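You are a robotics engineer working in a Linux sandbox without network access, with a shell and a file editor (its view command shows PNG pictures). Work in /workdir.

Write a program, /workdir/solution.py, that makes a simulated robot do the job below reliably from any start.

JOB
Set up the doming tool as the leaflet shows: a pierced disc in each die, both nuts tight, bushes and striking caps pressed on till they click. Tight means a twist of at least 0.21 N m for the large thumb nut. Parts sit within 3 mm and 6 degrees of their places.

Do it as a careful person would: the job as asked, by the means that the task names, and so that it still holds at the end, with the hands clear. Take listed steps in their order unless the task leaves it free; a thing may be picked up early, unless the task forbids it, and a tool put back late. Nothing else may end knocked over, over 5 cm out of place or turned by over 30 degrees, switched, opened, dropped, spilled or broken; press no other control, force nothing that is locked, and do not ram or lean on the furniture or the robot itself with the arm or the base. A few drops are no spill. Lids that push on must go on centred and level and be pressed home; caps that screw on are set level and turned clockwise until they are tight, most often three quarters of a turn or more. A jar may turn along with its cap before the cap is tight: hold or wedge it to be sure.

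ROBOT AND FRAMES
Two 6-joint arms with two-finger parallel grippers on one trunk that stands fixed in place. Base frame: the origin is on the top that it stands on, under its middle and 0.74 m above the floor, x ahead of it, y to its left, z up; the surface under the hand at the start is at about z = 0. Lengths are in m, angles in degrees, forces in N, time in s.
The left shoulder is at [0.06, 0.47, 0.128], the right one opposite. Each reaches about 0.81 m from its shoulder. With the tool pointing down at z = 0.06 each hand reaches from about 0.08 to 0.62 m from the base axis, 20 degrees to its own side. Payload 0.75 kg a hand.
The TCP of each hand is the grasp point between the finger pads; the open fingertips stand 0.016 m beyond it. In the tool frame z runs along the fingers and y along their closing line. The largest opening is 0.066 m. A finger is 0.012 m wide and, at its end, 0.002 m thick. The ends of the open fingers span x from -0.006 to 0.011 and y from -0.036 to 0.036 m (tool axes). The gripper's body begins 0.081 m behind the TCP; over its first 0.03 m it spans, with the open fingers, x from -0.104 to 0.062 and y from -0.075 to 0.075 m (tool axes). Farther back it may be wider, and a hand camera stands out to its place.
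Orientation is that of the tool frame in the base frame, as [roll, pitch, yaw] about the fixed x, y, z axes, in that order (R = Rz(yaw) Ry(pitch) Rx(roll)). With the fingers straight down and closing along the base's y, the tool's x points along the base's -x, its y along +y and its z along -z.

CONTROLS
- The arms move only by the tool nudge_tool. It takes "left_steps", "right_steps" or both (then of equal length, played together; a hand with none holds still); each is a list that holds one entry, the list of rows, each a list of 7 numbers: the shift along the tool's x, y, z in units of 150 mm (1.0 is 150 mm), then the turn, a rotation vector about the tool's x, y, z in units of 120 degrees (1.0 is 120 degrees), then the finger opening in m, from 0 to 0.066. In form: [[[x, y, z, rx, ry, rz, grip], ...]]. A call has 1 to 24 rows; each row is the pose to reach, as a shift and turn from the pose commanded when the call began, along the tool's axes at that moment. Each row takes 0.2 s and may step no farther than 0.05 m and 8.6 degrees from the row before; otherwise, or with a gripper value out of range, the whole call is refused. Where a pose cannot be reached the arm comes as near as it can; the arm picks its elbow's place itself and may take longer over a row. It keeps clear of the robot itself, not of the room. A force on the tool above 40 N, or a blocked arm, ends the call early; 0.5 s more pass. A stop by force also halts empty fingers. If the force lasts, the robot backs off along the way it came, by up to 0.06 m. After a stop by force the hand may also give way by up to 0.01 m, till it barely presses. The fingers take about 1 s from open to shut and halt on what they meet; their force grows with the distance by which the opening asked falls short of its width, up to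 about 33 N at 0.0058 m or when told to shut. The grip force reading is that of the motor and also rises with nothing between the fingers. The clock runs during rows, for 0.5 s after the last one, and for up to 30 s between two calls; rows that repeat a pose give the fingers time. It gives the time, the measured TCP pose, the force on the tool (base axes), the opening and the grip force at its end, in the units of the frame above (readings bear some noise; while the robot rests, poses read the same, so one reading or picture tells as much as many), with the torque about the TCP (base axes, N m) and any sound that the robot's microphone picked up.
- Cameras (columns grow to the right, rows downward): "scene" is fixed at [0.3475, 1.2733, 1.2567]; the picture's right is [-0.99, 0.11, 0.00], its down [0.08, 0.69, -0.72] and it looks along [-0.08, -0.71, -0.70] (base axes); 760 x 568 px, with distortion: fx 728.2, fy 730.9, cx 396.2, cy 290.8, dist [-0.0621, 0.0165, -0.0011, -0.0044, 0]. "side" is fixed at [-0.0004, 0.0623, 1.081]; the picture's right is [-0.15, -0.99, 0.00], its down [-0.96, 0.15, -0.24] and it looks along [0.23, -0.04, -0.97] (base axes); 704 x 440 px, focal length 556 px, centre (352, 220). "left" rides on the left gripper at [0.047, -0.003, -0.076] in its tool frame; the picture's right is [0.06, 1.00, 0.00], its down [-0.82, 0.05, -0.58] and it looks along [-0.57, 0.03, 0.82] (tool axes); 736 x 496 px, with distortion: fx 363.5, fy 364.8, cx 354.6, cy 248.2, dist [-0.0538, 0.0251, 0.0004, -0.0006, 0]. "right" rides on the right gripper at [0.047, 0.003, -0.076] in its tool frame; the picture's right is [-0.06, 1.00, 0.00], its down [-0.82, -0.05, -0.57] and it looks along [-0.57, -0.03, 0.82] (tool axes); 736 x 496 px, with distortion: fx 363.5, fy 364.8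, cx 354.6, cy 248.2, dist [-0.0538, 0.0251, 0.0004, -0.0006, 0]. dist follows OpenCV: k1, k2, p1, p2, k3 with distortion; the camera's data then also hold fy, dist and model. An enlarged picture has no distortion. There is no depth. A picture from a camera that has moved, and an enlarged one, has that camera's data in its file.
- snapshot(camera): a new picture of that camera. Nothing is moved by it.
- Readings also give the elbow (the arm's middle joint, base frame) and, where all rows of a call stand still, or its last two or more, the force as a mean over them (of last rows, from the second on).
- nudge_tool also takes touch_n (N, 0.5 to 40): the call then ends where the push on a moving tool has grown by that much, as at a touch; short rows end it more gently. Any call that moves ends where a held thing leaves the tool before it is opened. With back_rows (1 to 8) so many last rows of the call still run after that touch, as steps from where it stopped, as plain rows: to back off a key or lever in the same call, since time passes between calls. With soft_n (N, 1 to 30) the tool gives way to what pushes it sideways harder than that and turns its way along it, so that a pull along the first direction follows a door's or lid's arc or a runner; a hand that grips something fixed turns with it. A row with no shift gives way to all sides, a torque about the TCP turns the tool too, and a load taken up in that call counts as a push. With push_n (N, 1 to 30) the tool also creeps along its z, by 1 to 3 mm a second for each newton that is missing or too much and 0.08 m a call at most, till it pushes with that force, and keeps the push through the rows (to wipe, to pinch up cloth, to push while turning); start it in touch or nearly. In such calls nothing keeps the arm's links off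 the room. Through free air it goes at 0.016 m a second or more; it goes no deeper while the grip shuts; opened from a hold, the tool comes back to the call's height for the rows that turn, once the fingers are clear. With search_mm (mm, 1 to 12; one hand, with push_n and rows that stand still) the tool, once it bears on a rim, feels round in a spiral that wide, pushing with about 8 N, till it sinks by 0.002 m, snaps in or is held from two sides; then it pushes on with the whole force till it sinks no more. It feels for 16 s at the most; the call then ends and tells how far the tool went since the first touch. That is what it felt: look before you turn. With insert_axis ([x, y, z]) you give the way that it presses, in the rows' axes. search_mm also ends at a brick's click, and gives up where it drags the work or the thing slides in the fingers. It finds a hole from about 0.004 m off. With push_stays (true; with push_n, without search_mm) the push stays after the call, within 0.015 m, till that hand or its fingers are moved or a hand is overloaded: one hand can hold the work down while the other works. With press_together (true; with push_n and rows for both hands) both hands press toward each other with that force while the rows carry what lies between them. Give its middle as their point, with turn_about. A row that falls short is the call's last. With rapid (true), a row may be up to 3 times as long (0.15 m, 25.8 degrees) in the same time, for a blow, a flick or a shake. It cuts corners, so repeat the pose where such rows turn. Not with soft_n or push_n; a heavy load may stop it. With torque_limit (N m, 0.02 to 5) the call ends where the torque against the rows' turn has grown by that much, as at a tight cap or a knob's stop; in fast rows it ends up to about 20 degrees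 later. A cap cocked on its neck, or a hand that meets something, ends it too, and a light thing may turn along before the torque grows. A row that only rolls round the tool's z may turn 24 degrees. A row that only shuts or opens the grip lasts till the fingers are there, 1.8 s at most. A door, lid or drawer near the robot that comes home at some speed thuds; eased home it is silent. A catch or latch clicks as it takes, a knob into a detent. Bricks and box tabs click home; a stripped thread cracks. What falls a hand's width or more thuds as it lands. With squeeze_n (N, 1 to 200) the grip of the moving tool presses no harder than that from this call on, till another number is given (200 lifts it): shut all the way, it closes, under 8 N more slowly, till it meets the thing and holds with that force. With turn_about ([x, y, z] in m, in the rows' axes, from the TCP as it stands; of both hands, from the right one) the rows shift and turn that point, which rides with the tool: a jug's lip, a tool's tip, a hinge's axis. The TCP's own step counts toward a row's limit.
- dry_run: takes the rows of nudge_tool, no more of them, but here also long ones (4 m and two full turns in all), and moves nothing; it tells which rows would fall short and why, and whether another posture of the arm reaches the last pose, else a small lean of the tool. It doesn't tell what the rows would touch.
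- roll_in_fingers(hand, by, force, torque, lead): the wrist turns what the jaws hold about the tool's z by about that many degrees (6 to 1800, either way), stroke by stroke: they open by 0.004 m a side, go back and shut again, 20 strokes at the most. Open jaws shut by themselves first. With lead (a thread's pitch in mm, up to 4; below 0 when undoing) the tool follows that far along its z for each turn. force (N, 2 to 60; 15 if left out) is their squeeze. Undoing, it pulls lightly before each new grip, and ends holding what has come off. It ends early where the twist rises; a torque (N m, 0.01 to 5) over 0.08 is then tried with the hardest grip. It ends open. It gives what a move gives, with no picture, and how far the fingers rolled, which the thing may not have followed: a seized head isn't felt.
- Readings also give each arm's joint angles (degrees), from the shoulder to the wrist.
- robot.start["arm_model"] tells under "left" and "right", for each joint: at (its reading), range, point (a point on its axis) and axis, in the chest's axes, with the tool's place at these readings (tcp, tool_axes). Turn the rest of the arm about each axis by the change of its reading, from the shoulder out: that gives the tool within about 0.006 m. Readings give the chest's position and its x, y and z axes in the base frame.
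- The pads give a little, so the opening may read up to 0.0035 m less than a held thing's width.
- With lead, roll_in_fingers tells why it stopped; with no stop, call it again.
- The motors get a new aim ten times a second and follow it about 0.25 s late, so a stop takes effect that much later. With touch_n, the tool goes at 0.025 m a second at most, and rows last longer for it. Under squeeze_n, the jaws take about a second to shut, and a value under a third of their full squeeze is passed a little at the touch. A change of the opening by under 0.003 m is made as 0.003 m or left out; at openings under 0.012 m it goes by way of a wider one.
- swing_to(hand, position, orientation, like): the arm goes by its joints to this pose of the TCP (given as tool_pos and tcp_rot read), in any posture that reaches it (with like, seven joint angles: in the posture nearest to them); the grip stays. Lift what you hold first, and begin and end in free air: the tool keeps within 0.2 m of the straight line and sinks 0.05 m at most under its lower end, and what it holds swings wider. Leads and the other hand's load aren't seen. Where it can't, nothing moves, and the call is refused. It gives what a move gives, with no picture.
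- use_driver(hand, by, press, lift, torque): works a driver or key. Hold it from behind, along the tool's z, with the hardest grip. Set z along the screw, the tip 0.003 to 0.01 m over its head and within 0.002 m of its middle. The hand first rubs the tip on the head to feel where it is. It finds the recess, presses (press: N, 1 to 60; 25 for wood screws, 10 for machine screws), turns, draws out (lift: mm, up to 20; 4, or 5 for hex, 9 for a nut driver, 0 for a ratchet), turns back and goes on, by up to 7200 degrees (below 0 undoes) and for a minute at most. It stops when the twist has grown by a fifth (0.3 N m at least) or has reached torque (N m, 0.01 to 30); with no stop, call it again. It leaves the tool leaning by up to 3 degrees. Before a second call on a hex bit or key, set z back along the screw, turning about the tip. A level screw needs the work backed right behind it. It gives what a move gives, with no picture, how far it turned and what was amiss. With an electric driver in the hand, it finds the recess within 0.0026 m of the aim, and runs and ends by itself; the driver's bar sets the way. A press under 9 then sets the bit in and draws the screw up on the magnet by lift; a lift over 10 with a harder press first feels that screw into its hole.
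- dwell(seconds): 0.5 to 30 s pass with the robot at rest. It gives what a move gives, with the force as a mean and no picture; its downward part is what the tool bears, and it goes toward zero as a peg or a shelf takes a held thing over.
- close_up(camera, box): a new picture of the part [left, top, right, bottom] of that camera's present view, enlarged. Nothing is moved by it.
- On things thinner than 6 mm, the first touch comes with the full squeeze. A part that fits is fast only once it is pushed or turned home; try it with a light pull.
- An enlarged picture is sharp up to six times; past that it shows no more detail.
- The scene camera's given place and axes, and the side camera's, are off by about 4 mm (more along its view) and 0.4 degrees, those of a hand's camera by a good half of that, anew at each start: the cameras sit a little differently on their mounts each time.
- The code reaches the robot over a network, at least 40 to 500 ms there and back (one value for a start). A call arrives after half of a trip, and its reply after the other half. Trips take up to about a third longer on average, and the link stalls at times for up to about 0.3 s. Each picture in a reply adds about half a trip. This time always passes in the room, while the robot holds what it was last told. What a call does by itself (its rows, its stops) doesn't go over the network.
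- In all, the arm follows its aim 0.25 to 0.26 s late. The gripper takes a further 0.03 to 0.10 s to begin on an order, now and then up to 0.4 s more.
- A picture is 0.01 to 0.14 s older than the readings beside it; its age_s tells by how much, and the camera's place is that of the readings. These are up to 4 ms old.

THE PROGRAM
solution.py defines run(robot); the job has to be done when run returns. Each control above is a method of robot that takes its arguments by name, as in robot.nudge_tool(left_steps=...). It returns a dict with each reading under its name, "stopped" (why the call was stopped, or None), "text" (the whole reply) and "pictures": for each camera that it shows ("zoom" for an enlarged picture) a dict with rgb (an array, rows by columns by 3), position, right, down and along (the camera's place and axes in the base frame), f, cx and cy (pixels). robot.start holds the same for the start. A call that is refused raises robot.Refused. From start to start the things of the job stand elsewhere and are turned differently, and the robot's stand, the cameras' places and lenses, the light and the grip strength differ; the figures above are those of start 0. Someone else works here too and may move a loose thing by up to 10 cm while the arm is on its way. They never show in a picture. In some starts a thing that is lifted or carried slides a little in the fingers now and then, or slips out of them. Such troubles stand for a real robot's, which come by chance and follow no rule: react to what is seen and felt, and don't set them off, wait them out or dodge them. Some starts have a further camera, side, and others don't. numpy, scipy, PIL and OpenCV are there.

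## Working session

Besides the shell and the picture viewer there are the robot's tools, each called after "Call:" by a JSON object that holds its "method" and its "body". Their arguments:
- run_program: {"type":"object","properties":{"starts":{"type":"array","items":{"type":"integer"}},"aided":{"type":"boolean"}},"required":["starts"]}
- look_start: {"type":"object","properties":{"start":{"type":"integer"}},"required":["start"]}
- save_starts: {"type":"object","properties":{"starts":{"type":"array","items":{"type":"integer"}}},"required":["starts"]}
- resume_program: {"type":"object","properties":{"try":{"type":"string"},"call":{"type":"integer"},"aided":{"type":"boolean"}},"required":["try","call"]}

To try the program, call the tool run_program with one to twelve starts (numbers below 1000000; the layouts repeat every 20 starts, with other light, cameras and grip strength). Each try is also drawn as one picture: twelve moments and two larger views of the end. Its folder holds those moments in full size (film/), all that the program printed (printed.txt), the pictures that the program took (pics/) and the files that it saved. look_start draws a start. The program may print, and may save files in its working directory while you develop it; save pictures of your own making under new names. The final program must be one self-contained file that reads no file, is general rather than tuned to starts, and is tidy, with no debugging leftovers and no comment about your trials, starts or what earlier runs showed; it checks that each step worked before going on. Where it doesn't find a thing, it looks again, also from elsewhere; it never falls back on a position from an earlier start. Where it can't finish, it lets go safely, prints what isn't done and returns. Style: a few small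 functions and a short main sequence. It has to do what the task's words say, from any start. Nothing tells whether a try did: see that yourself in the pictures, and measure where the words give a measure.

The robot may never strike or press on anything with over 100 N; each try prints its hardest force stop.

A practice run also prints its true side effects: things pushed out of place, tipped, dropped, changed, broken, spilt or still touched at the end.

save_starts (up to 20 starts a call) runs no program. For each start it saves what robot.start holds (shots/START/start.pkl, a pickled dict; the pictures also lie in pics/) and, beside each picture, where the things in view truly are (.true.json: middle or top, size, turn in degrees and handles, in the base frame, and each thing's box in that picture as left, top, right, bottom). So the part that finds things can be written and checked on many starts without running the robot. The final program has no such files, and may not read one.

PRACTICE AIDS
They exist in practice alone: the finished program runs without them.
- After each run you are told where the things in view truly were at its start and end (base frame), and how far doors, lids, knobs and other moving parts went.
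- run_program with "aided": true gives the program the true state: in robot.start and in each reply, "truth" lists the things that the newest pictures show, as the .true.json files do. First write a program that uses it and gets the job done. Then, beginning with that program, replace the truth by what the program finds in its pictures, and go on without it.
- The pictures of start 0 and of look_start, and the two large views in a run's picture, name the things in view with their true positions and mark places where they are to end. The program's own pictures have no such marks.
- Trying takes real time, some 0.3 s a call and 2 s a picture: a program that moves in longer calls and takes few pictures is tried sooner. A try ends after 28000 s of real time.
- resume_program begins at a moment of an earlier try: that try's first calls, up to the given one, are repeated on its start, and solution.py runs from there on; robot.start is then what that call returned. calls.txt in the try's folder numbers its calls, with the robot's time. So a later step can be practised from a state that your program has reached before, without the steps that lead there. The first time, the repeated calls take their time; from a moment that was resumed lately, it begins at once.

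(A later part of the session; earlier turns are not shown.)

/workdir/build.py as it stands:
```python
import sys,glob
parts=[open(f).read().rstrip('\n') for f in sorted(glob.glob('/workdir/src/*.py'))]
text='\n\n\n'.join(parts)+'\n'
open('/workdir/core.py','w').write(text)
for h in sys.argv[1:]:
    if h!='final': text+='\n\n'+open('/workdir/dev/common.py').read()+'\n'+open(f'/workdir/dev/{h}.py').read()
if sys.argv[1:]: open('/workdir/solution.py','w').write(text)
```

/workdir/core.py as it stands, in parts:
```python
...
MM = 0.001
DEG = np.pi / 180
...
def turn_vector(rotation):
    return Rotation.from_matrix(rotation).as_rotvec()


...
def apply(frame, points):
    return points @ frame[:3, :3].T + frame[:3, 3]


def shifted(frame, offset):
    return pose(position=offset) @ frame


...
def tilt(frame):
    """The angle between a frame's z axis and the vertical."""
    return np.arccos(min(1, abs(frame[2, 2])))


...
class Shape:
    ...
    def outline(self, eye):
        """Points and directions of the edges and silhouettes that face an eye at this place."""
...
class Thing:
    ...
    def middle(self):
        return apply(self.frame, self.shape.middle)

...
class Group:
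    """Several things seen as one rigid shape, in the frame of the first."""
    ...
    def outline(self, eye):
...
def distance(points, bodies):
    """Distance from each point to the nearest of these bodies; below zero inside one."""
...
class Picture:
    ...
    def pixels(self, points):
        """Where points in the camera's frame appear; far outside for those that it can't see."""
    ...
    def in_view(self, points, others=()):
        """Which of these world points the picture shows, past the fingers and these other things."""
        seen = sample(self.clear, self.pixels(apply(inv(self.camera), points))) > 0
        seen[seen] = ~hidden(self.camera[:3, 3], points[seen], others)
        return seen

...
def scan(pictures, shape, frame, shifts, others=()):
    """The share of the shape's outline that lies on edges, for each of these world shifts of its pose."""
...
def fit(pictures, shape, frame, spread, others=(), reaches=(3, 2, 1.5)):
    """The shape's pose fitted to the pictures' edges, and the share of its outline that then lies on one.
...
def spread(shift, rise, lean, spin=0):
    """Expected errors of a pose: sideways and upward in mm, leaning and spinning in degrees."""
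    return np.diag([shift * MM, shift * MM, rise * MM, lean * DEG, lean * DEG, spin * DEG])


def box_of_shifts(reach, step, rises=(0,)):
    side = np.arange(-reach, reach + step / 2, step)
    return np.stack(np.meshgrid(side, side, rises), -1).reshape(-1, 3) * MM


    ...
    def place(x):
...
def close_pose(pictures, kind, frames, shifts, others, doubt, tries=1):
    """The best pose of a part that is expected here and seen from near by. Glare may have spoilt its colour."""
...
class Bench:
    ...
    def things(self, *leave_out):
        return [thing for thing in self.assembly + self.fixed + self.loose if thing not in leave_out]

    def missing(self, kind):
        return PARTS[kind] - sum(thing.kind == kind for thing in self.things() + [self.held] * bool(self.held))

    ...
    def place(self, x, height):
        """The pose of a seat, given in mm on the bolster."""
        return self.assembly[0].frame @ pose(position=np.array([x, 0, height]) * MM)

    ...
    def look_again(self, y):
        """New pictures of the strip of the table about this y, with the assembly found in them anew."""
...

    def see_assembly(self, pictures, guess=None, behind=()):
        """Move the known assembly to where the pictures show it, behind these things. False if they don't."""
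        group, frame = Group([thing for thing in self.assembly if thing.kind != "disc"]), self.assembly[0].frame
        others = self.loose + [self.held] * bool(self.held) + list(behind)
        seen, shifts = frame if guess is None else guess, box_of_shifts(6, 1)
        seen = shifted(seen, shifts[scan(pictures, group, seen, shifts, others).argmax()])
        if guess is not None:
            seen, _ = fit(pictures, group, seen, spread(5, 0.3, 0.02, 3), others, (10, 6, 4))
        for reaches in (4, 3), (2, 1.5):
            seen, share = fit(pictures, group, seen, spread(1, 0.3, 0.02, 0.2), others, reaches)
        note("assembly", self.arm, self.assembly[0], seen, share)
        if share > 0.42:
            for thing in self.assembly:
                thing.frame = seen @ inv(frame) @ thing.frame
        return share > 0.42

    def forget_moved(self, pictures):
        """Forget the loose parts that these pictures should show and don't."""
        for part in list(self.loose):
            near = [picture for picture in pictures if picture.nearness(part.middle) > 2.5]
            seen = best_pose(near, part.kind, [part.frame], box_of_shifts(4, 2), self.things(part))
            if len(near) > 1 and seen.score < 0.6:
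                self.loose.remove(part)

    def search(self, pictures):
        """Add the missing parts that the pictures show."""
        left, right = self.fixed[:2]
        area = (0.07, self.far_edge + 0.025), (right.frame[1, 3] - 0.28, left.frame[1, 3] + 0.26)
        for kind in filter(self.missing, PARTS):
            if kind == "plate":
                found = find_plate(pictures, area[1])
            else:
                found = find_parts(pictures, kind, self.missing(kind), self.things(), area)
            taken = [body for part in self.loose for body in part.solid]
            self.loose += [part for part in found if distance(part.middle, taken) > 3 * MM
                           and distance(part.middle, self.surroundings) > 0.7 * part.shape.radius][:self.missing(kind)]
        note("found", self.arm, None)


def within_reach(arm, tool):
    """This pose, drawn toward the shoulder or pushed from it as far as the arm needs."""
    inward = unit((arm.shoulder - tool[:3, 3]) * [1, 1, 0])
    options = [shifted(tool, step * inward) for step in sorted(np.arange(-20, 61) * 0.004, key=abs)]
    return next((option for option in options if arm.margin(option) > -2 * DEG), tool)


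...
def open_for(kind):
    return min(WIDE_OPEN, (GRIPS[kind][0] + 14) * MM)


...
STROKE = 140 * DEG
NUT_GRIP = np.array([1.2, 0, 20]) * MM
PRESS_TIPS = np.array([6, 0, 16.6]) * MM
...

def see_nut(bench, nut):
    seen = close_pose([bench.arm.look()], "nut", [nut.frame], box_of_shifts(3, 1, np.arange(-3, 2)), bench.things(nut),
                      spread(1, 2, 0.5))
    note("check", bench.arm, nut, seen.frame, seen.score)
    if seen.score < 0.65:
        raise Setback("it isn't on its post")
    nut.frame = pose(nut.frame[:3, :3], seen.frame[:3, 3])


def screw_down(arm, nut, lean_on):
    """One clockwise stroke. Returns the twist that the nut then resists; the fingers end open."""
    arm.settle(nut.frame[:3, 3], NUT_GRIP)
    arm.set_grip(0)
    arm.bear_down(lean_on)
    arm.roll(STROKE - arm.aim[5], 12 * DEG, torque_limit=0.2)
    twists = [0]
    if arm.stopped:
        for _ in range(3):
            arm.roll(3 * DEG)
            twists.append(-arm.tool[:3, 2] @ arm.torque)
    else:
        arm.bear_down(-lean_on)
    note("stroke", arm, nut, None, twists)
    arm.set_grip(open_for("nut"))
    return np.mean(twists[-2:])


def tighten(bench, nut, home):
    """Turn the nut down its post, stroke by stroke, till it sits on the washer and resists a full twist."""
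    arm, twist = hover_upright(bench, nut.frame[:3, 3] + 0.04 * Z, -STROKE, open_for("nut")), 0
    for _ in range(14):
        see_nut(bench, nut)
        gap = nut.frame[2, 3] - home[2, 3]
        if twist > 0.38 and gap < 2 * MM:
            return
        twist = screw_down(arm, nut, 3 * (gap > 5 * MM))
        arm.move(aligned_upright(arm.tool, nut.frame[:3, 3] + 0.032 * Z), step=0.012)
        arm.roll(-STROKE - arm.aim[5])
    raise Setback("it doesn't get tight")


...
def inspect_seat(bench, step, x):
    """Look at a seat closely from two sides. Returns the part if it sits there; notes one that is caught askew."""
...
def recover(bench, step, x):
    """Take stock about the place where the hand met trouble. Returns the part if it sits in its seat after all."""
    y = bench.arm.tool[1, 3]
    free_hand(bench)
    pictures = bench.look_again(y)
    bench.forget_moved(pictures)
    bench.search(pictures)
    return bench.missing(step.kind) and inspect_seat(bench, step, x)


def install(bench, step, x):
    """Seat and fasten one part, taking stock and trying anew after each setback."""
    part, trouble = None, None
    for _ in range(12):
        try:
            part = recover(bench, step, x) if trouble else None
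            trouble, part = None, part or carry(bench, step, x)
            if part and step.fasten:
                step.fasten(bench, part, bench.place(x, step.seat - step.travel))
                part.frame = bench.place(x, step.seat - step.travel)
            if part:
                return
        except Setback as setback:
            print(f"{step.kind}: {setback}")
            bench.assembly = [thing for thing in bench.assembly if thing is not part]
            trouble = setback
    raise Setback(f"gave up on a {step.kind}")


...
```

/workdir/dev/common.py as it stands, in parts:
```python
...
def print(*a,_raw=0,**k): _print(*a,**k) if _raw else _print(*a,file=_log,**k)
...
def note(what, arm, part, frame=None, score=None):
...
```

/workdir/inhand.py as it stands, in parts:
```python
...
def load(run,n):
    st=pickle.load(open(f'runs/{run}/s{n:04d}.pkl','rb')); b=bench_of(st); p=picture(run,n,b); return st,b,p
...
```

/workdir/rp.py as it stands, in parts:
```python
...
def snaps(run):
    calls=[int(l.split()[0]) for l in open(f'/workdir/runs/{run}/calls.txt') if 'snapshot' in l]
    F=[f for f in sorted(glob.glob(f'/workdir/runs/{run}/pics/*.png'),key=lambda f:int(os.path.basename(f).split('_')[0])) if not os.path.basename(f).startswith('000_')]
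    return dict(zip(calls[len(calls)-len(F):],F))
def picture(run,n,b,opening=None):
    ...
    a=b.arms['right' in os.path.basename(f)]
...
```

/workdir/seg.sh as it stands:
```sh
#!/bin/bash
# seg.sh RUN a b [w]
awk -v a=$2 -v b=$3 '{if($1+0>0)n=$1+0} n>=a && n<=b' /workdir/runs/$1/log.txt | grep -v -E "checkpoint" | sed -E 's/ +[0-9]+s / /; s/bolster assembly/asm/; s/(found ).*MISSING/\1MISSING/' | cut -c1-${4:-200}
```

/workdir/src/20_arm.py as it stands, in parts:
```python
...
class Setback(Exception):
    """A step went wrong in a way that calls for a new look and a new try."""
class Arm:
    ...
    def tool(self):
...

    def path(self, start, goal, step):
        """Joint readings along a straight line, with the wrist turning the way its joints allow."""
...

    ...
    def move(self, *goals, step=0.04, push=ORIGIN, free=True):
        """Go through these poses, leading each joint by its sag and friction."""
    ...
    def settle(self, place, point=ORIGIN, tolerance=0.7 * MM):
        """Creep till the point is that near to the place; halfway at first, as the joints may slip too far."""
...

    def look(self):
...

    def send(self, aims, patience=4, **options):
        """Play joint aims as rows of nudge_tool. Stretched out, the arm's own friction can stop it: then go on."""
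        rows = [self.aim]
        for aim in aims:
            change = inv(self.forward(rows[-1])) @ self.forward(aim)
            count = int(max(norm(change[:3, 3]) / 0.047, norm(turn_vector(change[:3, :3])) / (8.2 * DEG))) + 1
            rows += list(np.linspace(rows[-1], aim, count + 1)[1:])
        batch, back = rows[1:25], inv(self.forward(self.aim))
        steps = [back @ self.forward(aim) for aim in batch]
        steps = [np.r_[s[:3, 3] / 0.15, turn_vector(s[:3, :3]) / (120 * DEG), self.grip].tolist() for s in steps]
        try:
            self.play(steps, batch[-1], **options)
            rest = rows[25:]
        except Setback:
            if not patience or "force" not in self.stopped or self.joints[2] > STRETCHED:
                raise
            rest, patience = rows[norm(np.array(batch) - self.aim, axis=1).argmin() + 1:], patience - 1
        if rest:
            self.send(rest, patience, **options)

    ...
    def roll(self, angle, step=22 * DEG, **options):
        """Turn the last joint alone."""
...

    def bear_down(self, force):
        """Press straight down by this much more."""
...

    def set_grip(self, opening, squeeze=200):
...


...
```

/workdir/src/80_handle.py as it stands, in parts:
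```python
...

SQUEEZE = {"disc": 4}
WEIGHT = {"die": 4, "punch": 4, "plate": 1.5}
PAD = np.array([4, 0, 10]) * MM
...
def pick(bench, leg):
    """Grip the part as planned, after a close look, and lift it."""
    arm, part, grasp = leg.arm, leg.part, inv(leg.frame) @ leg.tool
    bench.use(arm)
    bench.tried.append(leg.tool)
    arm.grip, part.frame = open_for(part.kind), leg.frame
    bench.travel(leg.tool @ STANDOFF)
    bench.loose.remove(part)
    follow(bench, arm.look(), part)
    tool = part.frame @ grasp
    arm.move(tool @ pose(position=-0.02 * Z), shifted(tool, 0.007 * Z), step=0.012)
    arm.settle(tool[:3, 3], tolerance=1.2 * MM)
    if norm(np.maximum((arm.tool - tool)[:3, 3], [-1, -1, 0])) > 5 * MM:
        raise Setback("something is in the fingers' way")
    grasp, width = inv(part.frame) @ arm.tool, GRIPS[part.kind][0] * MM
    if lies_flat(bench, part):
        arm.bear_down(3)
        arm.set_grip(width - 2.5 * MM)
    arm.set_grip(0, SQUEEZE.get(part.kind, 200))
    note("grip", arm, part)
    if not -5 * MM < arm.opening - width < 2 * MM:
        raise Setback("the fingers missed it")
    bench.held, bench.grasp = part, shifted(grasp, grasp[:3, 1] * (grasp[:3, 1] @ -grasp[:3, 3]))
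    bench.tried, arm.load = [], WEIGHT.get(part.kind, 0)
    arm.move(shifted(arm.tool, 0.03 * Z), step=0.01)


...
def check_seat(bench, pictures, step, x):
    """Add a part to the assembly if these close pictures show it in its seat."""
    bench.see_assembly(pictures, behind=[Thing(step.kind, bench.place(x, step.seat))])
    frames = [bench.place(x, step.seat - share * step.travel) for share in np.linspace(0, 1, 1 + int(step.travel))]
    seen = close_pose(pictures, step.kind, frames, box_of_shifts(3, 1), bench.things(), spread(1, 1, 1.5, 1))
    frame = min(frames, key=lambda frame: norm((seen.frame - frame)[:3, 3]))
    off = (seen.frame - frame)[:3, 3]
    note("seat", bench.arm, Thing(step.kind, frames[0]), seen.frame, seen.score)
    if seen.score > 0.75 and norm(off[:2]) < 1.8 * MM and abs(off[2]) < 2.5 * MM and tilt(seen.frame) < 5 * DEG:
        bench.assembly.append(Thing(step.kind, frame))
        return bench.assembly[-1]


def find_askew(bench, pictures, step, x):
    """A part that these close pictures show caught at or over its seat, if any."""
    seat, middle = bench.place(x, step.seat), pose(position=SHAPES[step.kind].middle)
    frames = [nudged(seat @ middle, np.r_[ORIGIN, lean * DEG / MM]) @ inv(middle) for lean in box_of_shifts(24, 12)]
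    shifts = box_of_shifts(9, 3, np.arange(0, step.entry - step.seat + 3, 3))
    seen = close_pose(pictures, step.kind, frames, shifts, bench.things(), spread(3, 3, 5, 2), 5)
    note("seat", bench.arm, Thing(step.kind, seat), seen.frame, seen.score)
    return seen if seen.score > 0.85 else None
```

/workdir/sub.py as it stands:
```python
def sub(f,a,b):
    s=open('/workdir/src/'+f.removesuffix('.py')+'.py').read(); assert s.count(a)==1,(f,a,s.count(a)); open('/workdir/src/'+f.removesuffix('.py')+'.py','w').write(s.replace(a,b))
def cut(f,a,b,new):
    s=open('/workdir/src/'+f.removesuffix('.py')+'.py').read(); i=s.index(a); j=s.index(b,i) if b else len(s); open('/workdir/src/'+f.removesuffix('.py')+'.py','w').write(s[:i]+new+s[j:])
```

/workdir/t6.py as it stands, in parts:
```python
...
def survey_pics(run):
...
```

```bash
cd /workdir && python3 - <<'E'
from sub import *
sub('20_arm','patience=4','patience=2')
cut('70_bench','    def see_assembly(','    def forget_moved','''    def see_assembly(self, pictures, guess=None, behind=()):
        """Move the known assembly to where the pictures show it, behind these things. False if they don't."""
        group = Group([thing for thing in self.assembly if thing.kind != "disc" and thing not in behind])
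        frame, others = self.assembly[0].frame, self.loose + [self.held] * bool(self.held) + list(behind)
        seen, shifts = frame if guess is None else guess, box_of_shifts(6, 1)
        seen = shifted(seen, shifts[scan(pictures, group, seen, shifts, others).argmax()])
        if guess is not None:
            seen, _ = fit(pictures, group, seen, spread(5, 0.3, 0.02, 3), others, (10, 6, 4))
        for reaches in (4, 3), (2, 1.5):
            seen, share = fit(pictures, group, seen, spread(1, 0.3, 0.02, 0.2), others, reaches)
        note("assembly", self.arm, self.assembly[0], seen, share)
        if share < np.interp(norm((seen - frame)[:3, 3]), [MM, 4 * MM], [0.38, 0.48]):
            return False
        for thing in self.assembly:
            thing.frame = seen @ inv(frame) @ thing.frame
        return True

''')
sub('70_bench','''            taken = [body for part in self.loose for body in part.solid]
''','''            known = self.loose + [part for part in self.assembly if part.kind == kind]
            taken = [body for part in known for body in part.solid]
''')
sub('80_handle','''    bench.held, bench.grasp = part, shifted(grasp, grasp[:3, 1] * (grasp[:3, 1] @ -grasp[:3, 3]))
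    bench.tried, arm.load = [], WEIGHT.get(part.kind, 0)
    arm.move(shifted(arm.tool, 0.03 * Z), step=0.01)
''','''    arm.load = WEIGHT.get(part.kind, 0)
    arm.move(shifted(arm.tool, 0.03 * Z), step=0.01)
    bench.held, bench.tried = part, []
    bench.grasp = shifted(grasp, grasp[:3, 1] * (grasp[:3, 1] @ -grasp[:3, 3]))
''')
sub('80_handle','SQUEEZE = {"disc": 4}\n','')
sub('80_handle','arm.set_grip(0, SQUEEZE.get(part.kind, 200))','arm.set_grip(0, 4 if part.kind == "disc" else 200)')
sub('80_handle','''    off = (seen.frame - frame)[:3, 3]
''','''    off, play = (seen.frame - frame)[:3, 3], (5 if step.kind == "nut" else 1.8) * MM
''')
sub('80_handle','norm(off[:2]) < 1.8 * MM and','norm(off[:2]) < play and')
sub('80_handle','seen.score > 0.85 else None','seen.score > 0.8 else None')
sub('85_fasten','np.array([1.2, 0, 20])','np.array([0.3, 0, 20])')
cut('85_fasten','def see_nut(','def tighten(','''def see_nut(bench, nut):
    """Find the assembly anew, as a stroke may have dragged it, and the nut's height on its post."""
    pictures = [bench.arm.look()]
    found = bench.see_assembly(pictures, behind=[nut])
    seen = close_pose(pictures, "nut", [nut.frame], box_of_shifts(1, 1, np.arange(-3, 2)), bench.things(nut),
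                      spread(0.5 if found else 2, 2, 0.5))
    note("check", bench.arm, nut, seen.frame, seen.score)
    if seen.score < 0.65:
        raise Setback("it isn't where its post was")
    nut.frame = shifted(nut.frame, (seen.frame - nut.frame)[:3, 3] * (Z if found else 1))


def screw_down(arm, nut, lean_on):
    """One clockwise stroke, if the fingers shut centred on the nut. Returns the twist that it then resists."""
    arm.settle(nut.frame[:3, 3], NUT_GRIP)
    arm.set_grip(0)
    if abs(apply(inv(arm.tool), nut.frame[:3, 3]) - NUT_GRIP)[0] > 1.8 * MM:
        return 0
    arm.bear_down(lean_on)
    arm.roll(STROKE - arm.aim[5], 12 * DEG, torque_limit=0.2)
    twists = [0]
    if arm.stopped:
        for _ in range(3):
            arm.roll(3 * DEG)
            twists.append(-arm.tool[:3, 2] @ arm.torque)
    else:
        arm.bear_down(-lean_on)
    note("stroke", arm, nut, None, twists)
    return np.mean(twists[-2:])


''')
sub('85_fasten','''3 * (gap > 5 * MM))
''','''3 * (gap > 5 * MM))
        arm.set_grip(open_for("nut"))
''')
sub('85_fasten','range(14)','range(18)')
sub('90_main','''    bench.search(pictures)
    return bench.missing''','''    bench.search(pictures)
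    seat = bench.place(x, step.seat)[:2, 3]
    bench.loose = [part for part in bench.loose if part.kind != step.kind or norm(part.middle[:2] - seat) > 8 * MM]
    return bench.missing''')
E
python3 build.py; cat > t15.py <<'E'
from inhand import *
core.note=lambda what,arm,part,frame=None,score=None: what=='assembly' and print('  asm',((frame-part.frame)[:3,3]/MM).round(1),(turn_vector(frame[:3,:3]@part.frame[:3,:3].T)/DEG).round(1)[2],round(score,2))
run='040_start35'
ns=[n for n in snaps(run) if 380<n<=395]; print(ns)
st,b,p=load(run,ns[-1]); P=[picture(run,n,b) for n in ns]
b.look_round=lambda y:P; b.use=lambda a:None
print([t for t in st['truth'] if 'bolster' in t['name']], b.assembly[0].middle)
b.look_again(-0.04); print(b.assembly[0].middle)
b.search(P); print([(t.kind,(t.middle/MM).round()) for t in b.loose if t.kind=='nut'],b.place(98,80)[:3,3],b.place(-98,80)[:3,3])
E
python3 t15.py
cat > t16.py <<'E'
from inhand import *
for d in sorted(sum((glob.glob('runs/'+p) for p in sys.argv[1].split(',')),[])):
    run=os.path.basename(d); L=[l for l in open(d+'/log.txt')]; out=[]
    for i,l in enumerate(L):
        if ' nut check ' in l and 'checkpoint' in L[min(i+1,len(L)-1)]:
            st,b,p=load(run,int(l.split()[0])); nut=b.assembly[-1]; x=98*np.sign(apply(inv(b.assembly[0].frame),nut.middle)[0])
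            old=nut.frame[2,3]+float(re.findall(r'\[([^\]]*)\]',l)[0].split()[2])*MM-b.place(x,73.7)[2,3]
            nut.frame=b.place(x,(nut.frame[2,3]-b.assembly[0].frame[2,3])/MM); b.arm.look=lambda:p; see_nut(b,nut)
            out.append('%.1f->%.1f'%(old/MM,(nut.frame-b.place(x,73.7))[2,3]/MM))
    print(run,out)
E
python3 t16.py '040_*,035_*'
```

```text
[385, 387, 389, 391, 393, 395]
[{'name': 'die bolster', 'centre': [0.32, -0.093, 0.046], 'size': [0.24, 0.08, 0.091], 'yaw': 30.0, 'tilt': 0, 'foot_top_z': [0.0, 0.091]}] [ 0.32 -0.09  0.05]
  asm [ 1.1 -6.2 -0.7] -1.0 0.43
  asm [ 1.4 -7.1 -1.4] -2.7 0.56
[ 0.32 -0.1   0.05]
[('nut', array([263., 204.,  17.])), ('nut', array([380., 387.,  24.]))] [ 0.41 -0.06  0.08] [ 0.24 -0.15  0.08]Traceback (most recent call last):
  File "/workdir/t16.py", line 8, in <module>
    nut.frame=b.place(x,(nut.frame[2,3]-b.assembly[0].frame[2,3])/MM); b.arm.look=lambda:p; see_nut(b,nut)
                                                                                            ~~~~~~~^^^^^^^
  File "/workdir/core.py", line 1488, in see_nut
    raise Setback("it isn't where its post was")
core.Setback: it isn't where its post was
```

```bash
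cd /workdir && python3 - <<'E'
from sub import *
cut('90_main','''    bench.search(pictures)
    seat =''','def install(','''    part = bench.missing(step.kind) and inspect_seat(bench, step, x)
    bench.search(pictures)
    return part


''')
E
python3 build.py; sed -i 's/b.arm.look=lambda:p; see_nut(b,nut)/b.arm.look=lambda:p\n            try: see_nut(b,nut)\n            except Setback: out.append("FAIL "+l.split()[0])/' t16.py; sed -i '1a core.note=lambda what,arm,part,frame=None,score=None: out.append("%s%.2f"%(what[0],score))' t16.py; python3 t16.py '040_*,035_*'; cat >> t15.py <<'E'
print([(t.kind,t.score,tilt(t.frame)/DEG) for t in b.loose if hasattr(t,'score')])
t=b.loose[-1]; O=[]
for p in P:
    uv=p.pixels(apply(inv(p.camera),t.middle))
    if p.in_view(t.middle[None])[0]:
        o=cv2.resize(cv2.getRectSubPix(p.rgb,(80,80),tuple(map(float,uv))),None,fx=4,fy=4,interpolation=cv2.INTER_CUBIC)
        for q in (p.pixels(apply(inv(p.camera)@t.frame,p.outline(t.shape,t.frame)[0]))-uv+40)*4: cv2.circle(o,tuple(map(int,q)),1,(0,255,0),-1)
        O.append(o)
cv2.imwrite('v/a.png',np.hstack(O)[...,::-1])
E
python3 t15.py | tail -1
```

```text
035_start10 ['a0.59', 'c1.06', '-2.8->-1.9', 'a0.47', 'c0.37', 'FAIL 549', '-1.3->-1.2']
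035_start11 ['a0.58', 'c0.99', '-1.1->-0.5', 'a0.62', 'c1.06', '-2.4->-1.5']
035_start3 ['a0.75', 'c1.16', '-3.4->-0.9', 'a0.41', 'c1.11', '-4.2->-2.5']
035_start4 ['a0.78', 'c1.12', '-1.6->-1.1', 'a0.47', 'c1.01', '-0.6->0.3']
035_start6 ['a0.57', 'c0.95', '-0.2->-0.3', 'a0.70', 'c1.11', '-2.4->-1.1']
035_start7 ['a0.67', 'c0.99', '-1.1->-0.7', 'a0.70', 'c1.09', '-2.1->-1.1']
035_start8 ['a0.63', 'c0.98', '-1.1->-0.3', 'a0.50', 'c1.13', '-3.3->-1.3']
035_start9 []
040_start29 ['a0.60', 'c1.10', '-0.2->-0.4', 'a0.68', 'c1.16', '-0.2->-0.2']
040_start32 ['a0.61', 'c0.99', '1.0->1.2', 'a0.66', 'c1.00', '-1.5->-1.5']
040_start34 ['a0.68', 'c1.07', '-0.1->-0.4', 'a0.70', 'c1.09', '-0.3->-0.2']
040_start35 []
040_start36 ['a0.64', 'c0.97', '-0.2->0.1', 'a0.60', 'c1.16', '-1.1->-2.1']
040_start37 ['a0.51', 'c1.15', '-0.8->-0.7', 'a0.74', 'c1.17', '-1.5->-2.0']
040_start38 ['a0.67', 'c1.08', '0.1->-0.0', 'a0.46', 'c0.95', '1.9->1.6']
040_start39 []
[('nut', np.float64(0.9774255430493893), np.float64(34.75685957941736))]
```

View /workdir/v/a.png

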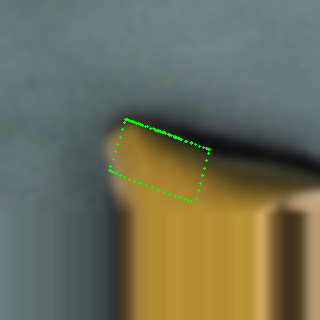

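```bash
cd /workdir && ./seg.sh 035_start10 455 552 120 | grep -E "check|asm|seat"; cat > t17.py <<'E'
from inhand import *
core.note=lambda what,arm,part,frame=None,score=None: print(what,((frame-part.frame)[:3,3]/MM).round(1),(turn_vector(frame[:3,:3]@part.frame[:3,:3].T)/DEG).round(1)[2],round(score,2))
O=[]
for run,n in (('035_start10',549),('035_start3',int([l for l in open('runs/035_start3/log.txt') if ' nut check' in l][-1].split()[0]))):
    st,b,p=load(run,n); nut=b.assembly[-1]; x=98*np.sign(apply(inv(b.assembly[0].frame),nut.middle)[0])
    print((apply(inv(b.assembly[0].frame),nut.frame[:3,3])/MM).round(1),[t for t in st['truth'] if 'bolster' in t['name']])
    nut.frame=b.place(x,(nut.frame[2,3]-b.assembly[0].frame[2,3])/MM); b.arm.look=lambda:p
    try: see_nut(b,nut)
    except Setback: pass
    o=p.rgb.copy()
    for t in b.assembly:
        for q in p.pixels(apply(inv(p.camera)@t.frame,p.outline(t.shape,t.frame,[u for u in b.assembly if u is not t])[0])): cv2.circle(o,tuple(map(int,q)),1,(255,0,255),-1)
    O.append(o)
cv2.imwrite('v/a.png',np.hstack(O)[...,::-1])
E
python3 t17.py
```

```text
 455 r asm [0.1 0.1 -0.1][0.0 0.0 -0.0] 0.72
 464 r asm [-0.1 -1.2 -0.0][-0.0 0.0 -0.0] 0.68
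 464 r nut seat [-0.3 0.1 0.4][-0.1 -0.3 -0.1] 1.16
 467 r nut check [-3.2 0.6 -1.9][-0.2 0.1 -0.0] 1.07
 476 r nut check [-0.3 0.2 -0.6][-0.1 0.1 -0.0] 1.03
 488 r nut check [0.1 -0.1 -1.1][-0.3 0.2 -0.0] 1.03
 497 r nut check [-0.3 0.1 -0.9][-0.2 0.1 0.0] 1.03
 509 r nut check [-0.1 0.0 -1.1][-0.0 0.2 0.0] 0.99
 518 r nut check [-1.9 -0.3 -0.8][-0.1 0.2 -0.0] 1.04
 529 r nut check [-0.2 -0.1 -1.1][-0.2 0.1 -0.0] 0.98
 538 r nut check [-0.1 -0.2 -0.8][-0.1 0.1 -0.0] 0.94
 549 r nut check [-0.3 0.2 0.1][-0.0 0.1 0.0] 0.97
[-97.8   6.1  72.2] [{'name': 'die bolster', 'centre': [0.298, -0.141, 0.046], 'size': [0.24, 0.08, 0.091], 'yaw': -91.0, 'tilt': 0, 'foot_top_z': [0.0, 0.091]}]
assembly [-3.7  1.1  0.4] -0.6 0.47
check [-0.8 -0.8  2.1] 0.0 0.37
[-99.3  -1.4  70.5] [{'name': 'die bolster', 'centre': [0.239, -0.124, 0.046], 'size': [0.24, 0.08, 0.091], 'yaw': -161.0, 'tilt': 0, 'foot_top_z': [0.0, 0.091]}]
assembly [-0.1 -1.3 -0.4] 0.1 0.41
check [-0.2 -0.1  0.4] -0.0 1.11
```

View /workdir/v/a.png

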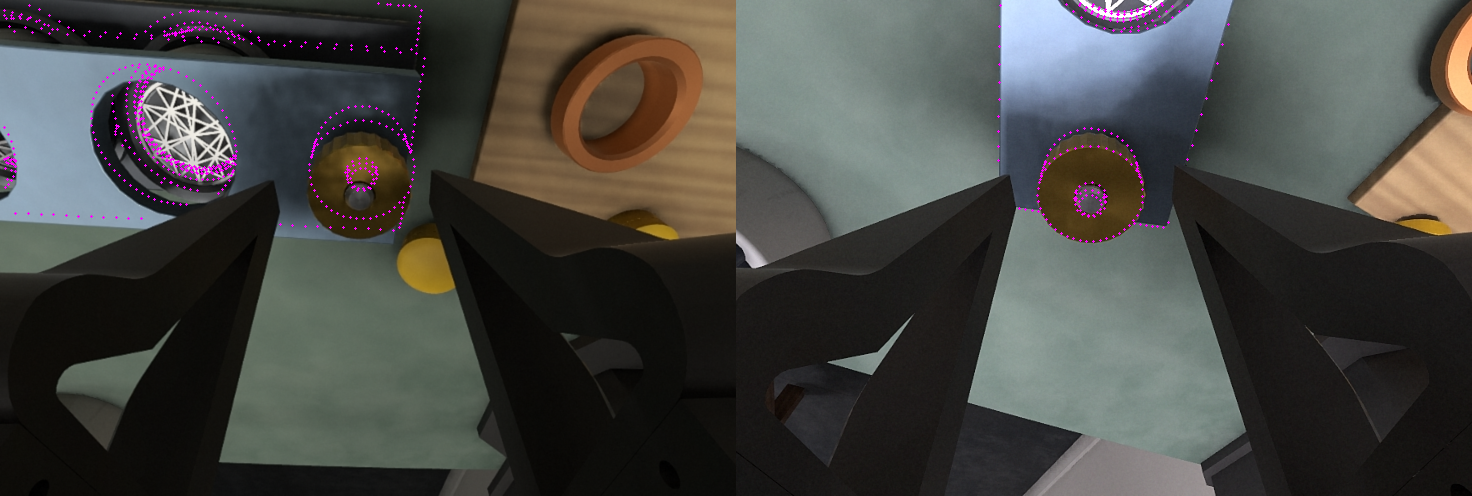

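```bash
cd /workdir && python3 - <<'E'
from sub import *
cut('85_fasten','def see_nut(','def screw_down(','''def see_nut(bench, nut):
    """Find the nut anew. Sideways, the whole assembly tells its place best, unless the two plainly disagree."""
    pictures = [bench.arm.look()]
    bench.see_assembly(pictures, behind=[nut])
    shifts = box_of_shifts(6, 1, np.arange(-3, 2))
    seen = close_pose(pictures, "nut", [nut.frame], shifts, bench.things(nut), spread(1, 2, 0.5))
    note("check", bench.arm, nut, seen.frame, seen.score)
    if seen.score < 0.65:
        raise Setback("it isn't on its post")
    off = (seen.frame - nut.frame)[:3, 3]
    nut.frame = shifted(nut.frame, off * (Z if norm(off[:2]) < 2.5 * MM else 1))


''')
cut('70_bench','            known = self.loose','        note("found"','''            self.loose += [part for part in found if self.is_new(part, pictures)][:self.missing(kind)]
''')
sub('70_bench','''        note("found", self.arm, None)
''','''        note("found", self.arm, None)

    def is_new(self, part, pictures):
        """Whether a find is seen from two sides, and is neither a known part nor a drawing in the leaflet."""
        known = self.loose + [thing for thing in self.assembly if thing.kind == part.kind]
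        return (sum(picture.in_view(part.middle[None])[0] for picture in pictures) > 1
                and distance(part.middle, [body for thing in known for body in thing.solid]) > 3 * MM
                and distance(part.middle, self.surroundings) > 0.7 * part.shape.radius)
''')
E
python3 build.py; python3 t17.py; cat dev/full.py; cat t6.py | head -40
```

```text
[-97.8   6.1  72.2] [{'name': 'die bolster', 'centre': [0.298, -0.141, 0.046], 'size': [0.24, 0.08, 0.091], 'yaw': -91.0, 'tilt': 0, 'foot_top_z': [0.0, 0.091]}]
assembly [-3.7  1.1  0.4] -0.6 0.47
check [-5.8  0.4  1.3] 0.0 0.97
[-99.3  -1.4  70.5] [{'name': 'die bolster', 'centre': [0.239, -0.124, 0.046], 'size': [0.24, 0.08, 0.091], 'yaw': -161.0, 'tilt': 0, 'foot_top_z': [0.0, 0.091]}]
assembly [-0.1 -1.3 -0.4] 0.1 0.41
check [-0.2 -0.1  0.4] -0.0 1.11

from inhand import *
import time
def survey_pics(run):
    n0=int(sorted(glob.glob(f'runs/{run}/ck*.pkl'))[0][-8:-4]); b=ck(run,n0); N=[n for n in snaps(run) if n<=n0]
    P=[]; T=[]
    for n in N:
        st=pickle.load(open(f'runs/{run}/s{n:04d}.pkl','rb')); P.append(picture(run,n,b)); T+=st['truth'] or []
    return b,P,T
def nearest_(T,part):
    c=[t for t in T if t['name']==NAME[part.kind]]
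    if not c: return None
    t=min(c,key=lambda t:norm(t['centre']-part.middle)); return ((part.middle-t['centre'])/MM).round().astype(int).tolist(),t['tilt']
if __name__=='__main__':
  for run in sys.argv[1:]:
    b,P,T=survey_pics(run); b.loose=[t for t in b.loose if t.kind!='disc']
    left,right=b.fixed[:2]; area=(0.07,b.far_edge+0.025),(right.frame[1,3]-0.28,left.frame[1,3]+0.26); others=b.things()
    spots=colour_spots(P,'disc',others,area)[:7]
    print(run,'far',round(b.far_edge*1000))
    for spot in spots:
        near=sorted(P,key=lambda p:-p.nearness(spot))[:4]
        frames=[pose(position=[*spot[:2],z]) for z in floors(spot,'disc',others)]
        a=best_pose(near,'disc',frames,box_of_shifts(12,2),others); s=f'  {(a.middle/MM).round().astype(int)} {a.score:.2f} ev {a.evidence:.0f}'
        if a.score<0.6: continue
        c=polish(near,a,others); s+=f' pol T{tilt(c.frame)/DEG:.0f} {c.score:.2f} ev {c.evidence:.0f} |'
        for part in a,c:
            L=[]
            for p in near[:3]:
                q=Thing('disc',part.frame); match_lattice(p,q,others,spread(2,1,1.5,2)); L.append(q.score*.25)
            s+=' '+str(np.round(L,2))
            if c is a: break
        print(s,nearest_(T,a))
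```

```bash
cd /workdir && cat > t18.py <<'E'
from t6 import *
for d in sorted(glob.glob('runs/040_*')+glob.glob('runs/035_*')+glob.glob('runs/032_*')):
    run=os.path.basename(d); b,P,T=survey_pics(run)
    c=[(sum(p.in_view(t.middle[None])[0] for p in P),t.kind) for t in b.loose]; print(run,min(c),end='; ')
E
python3 t18.py; echo '{}' > dev/resume.json; python3 build.py full; rm -rf old/src_d; cp -r src old/src_d
```

```text
032_start1 (np.int64(5), 'die'); 032_start13 (np.int64(5), 'die'); 032_start2 (np.int64(5), 'die'); 032_start3 (np.int64(4), 'cap'); 035_start10 (np.int64(4), 'nut'); 035_start11 (np.int64(4), 'nut'); 035_start3 (np.int64(4), 'cap'); 035_start4 (np.int64(4), 'die'); 035_start6 (np.int64(4), 'sleeve'); 035_start7 (np.int64(5), 'cap'); 035_start8 (np.int64(5), 'cap'); 035_start9 (np.int64(4), 'nut'); 040_start29 (np.int64(4), 'cap'); 040_start32 (np.int64(4), 'nut'); 040_start34 (np.int64(4), 'cap'); 040_start35 (np.int64(4), 'washer'); 040_start36 (np.int64(4), 'nut'); 040_start37 (np.int64(4), 'nut'); 040_start38 (np.int64(4), 'cap'); 040_start39 (np.int64(4), 'nut'); 
```

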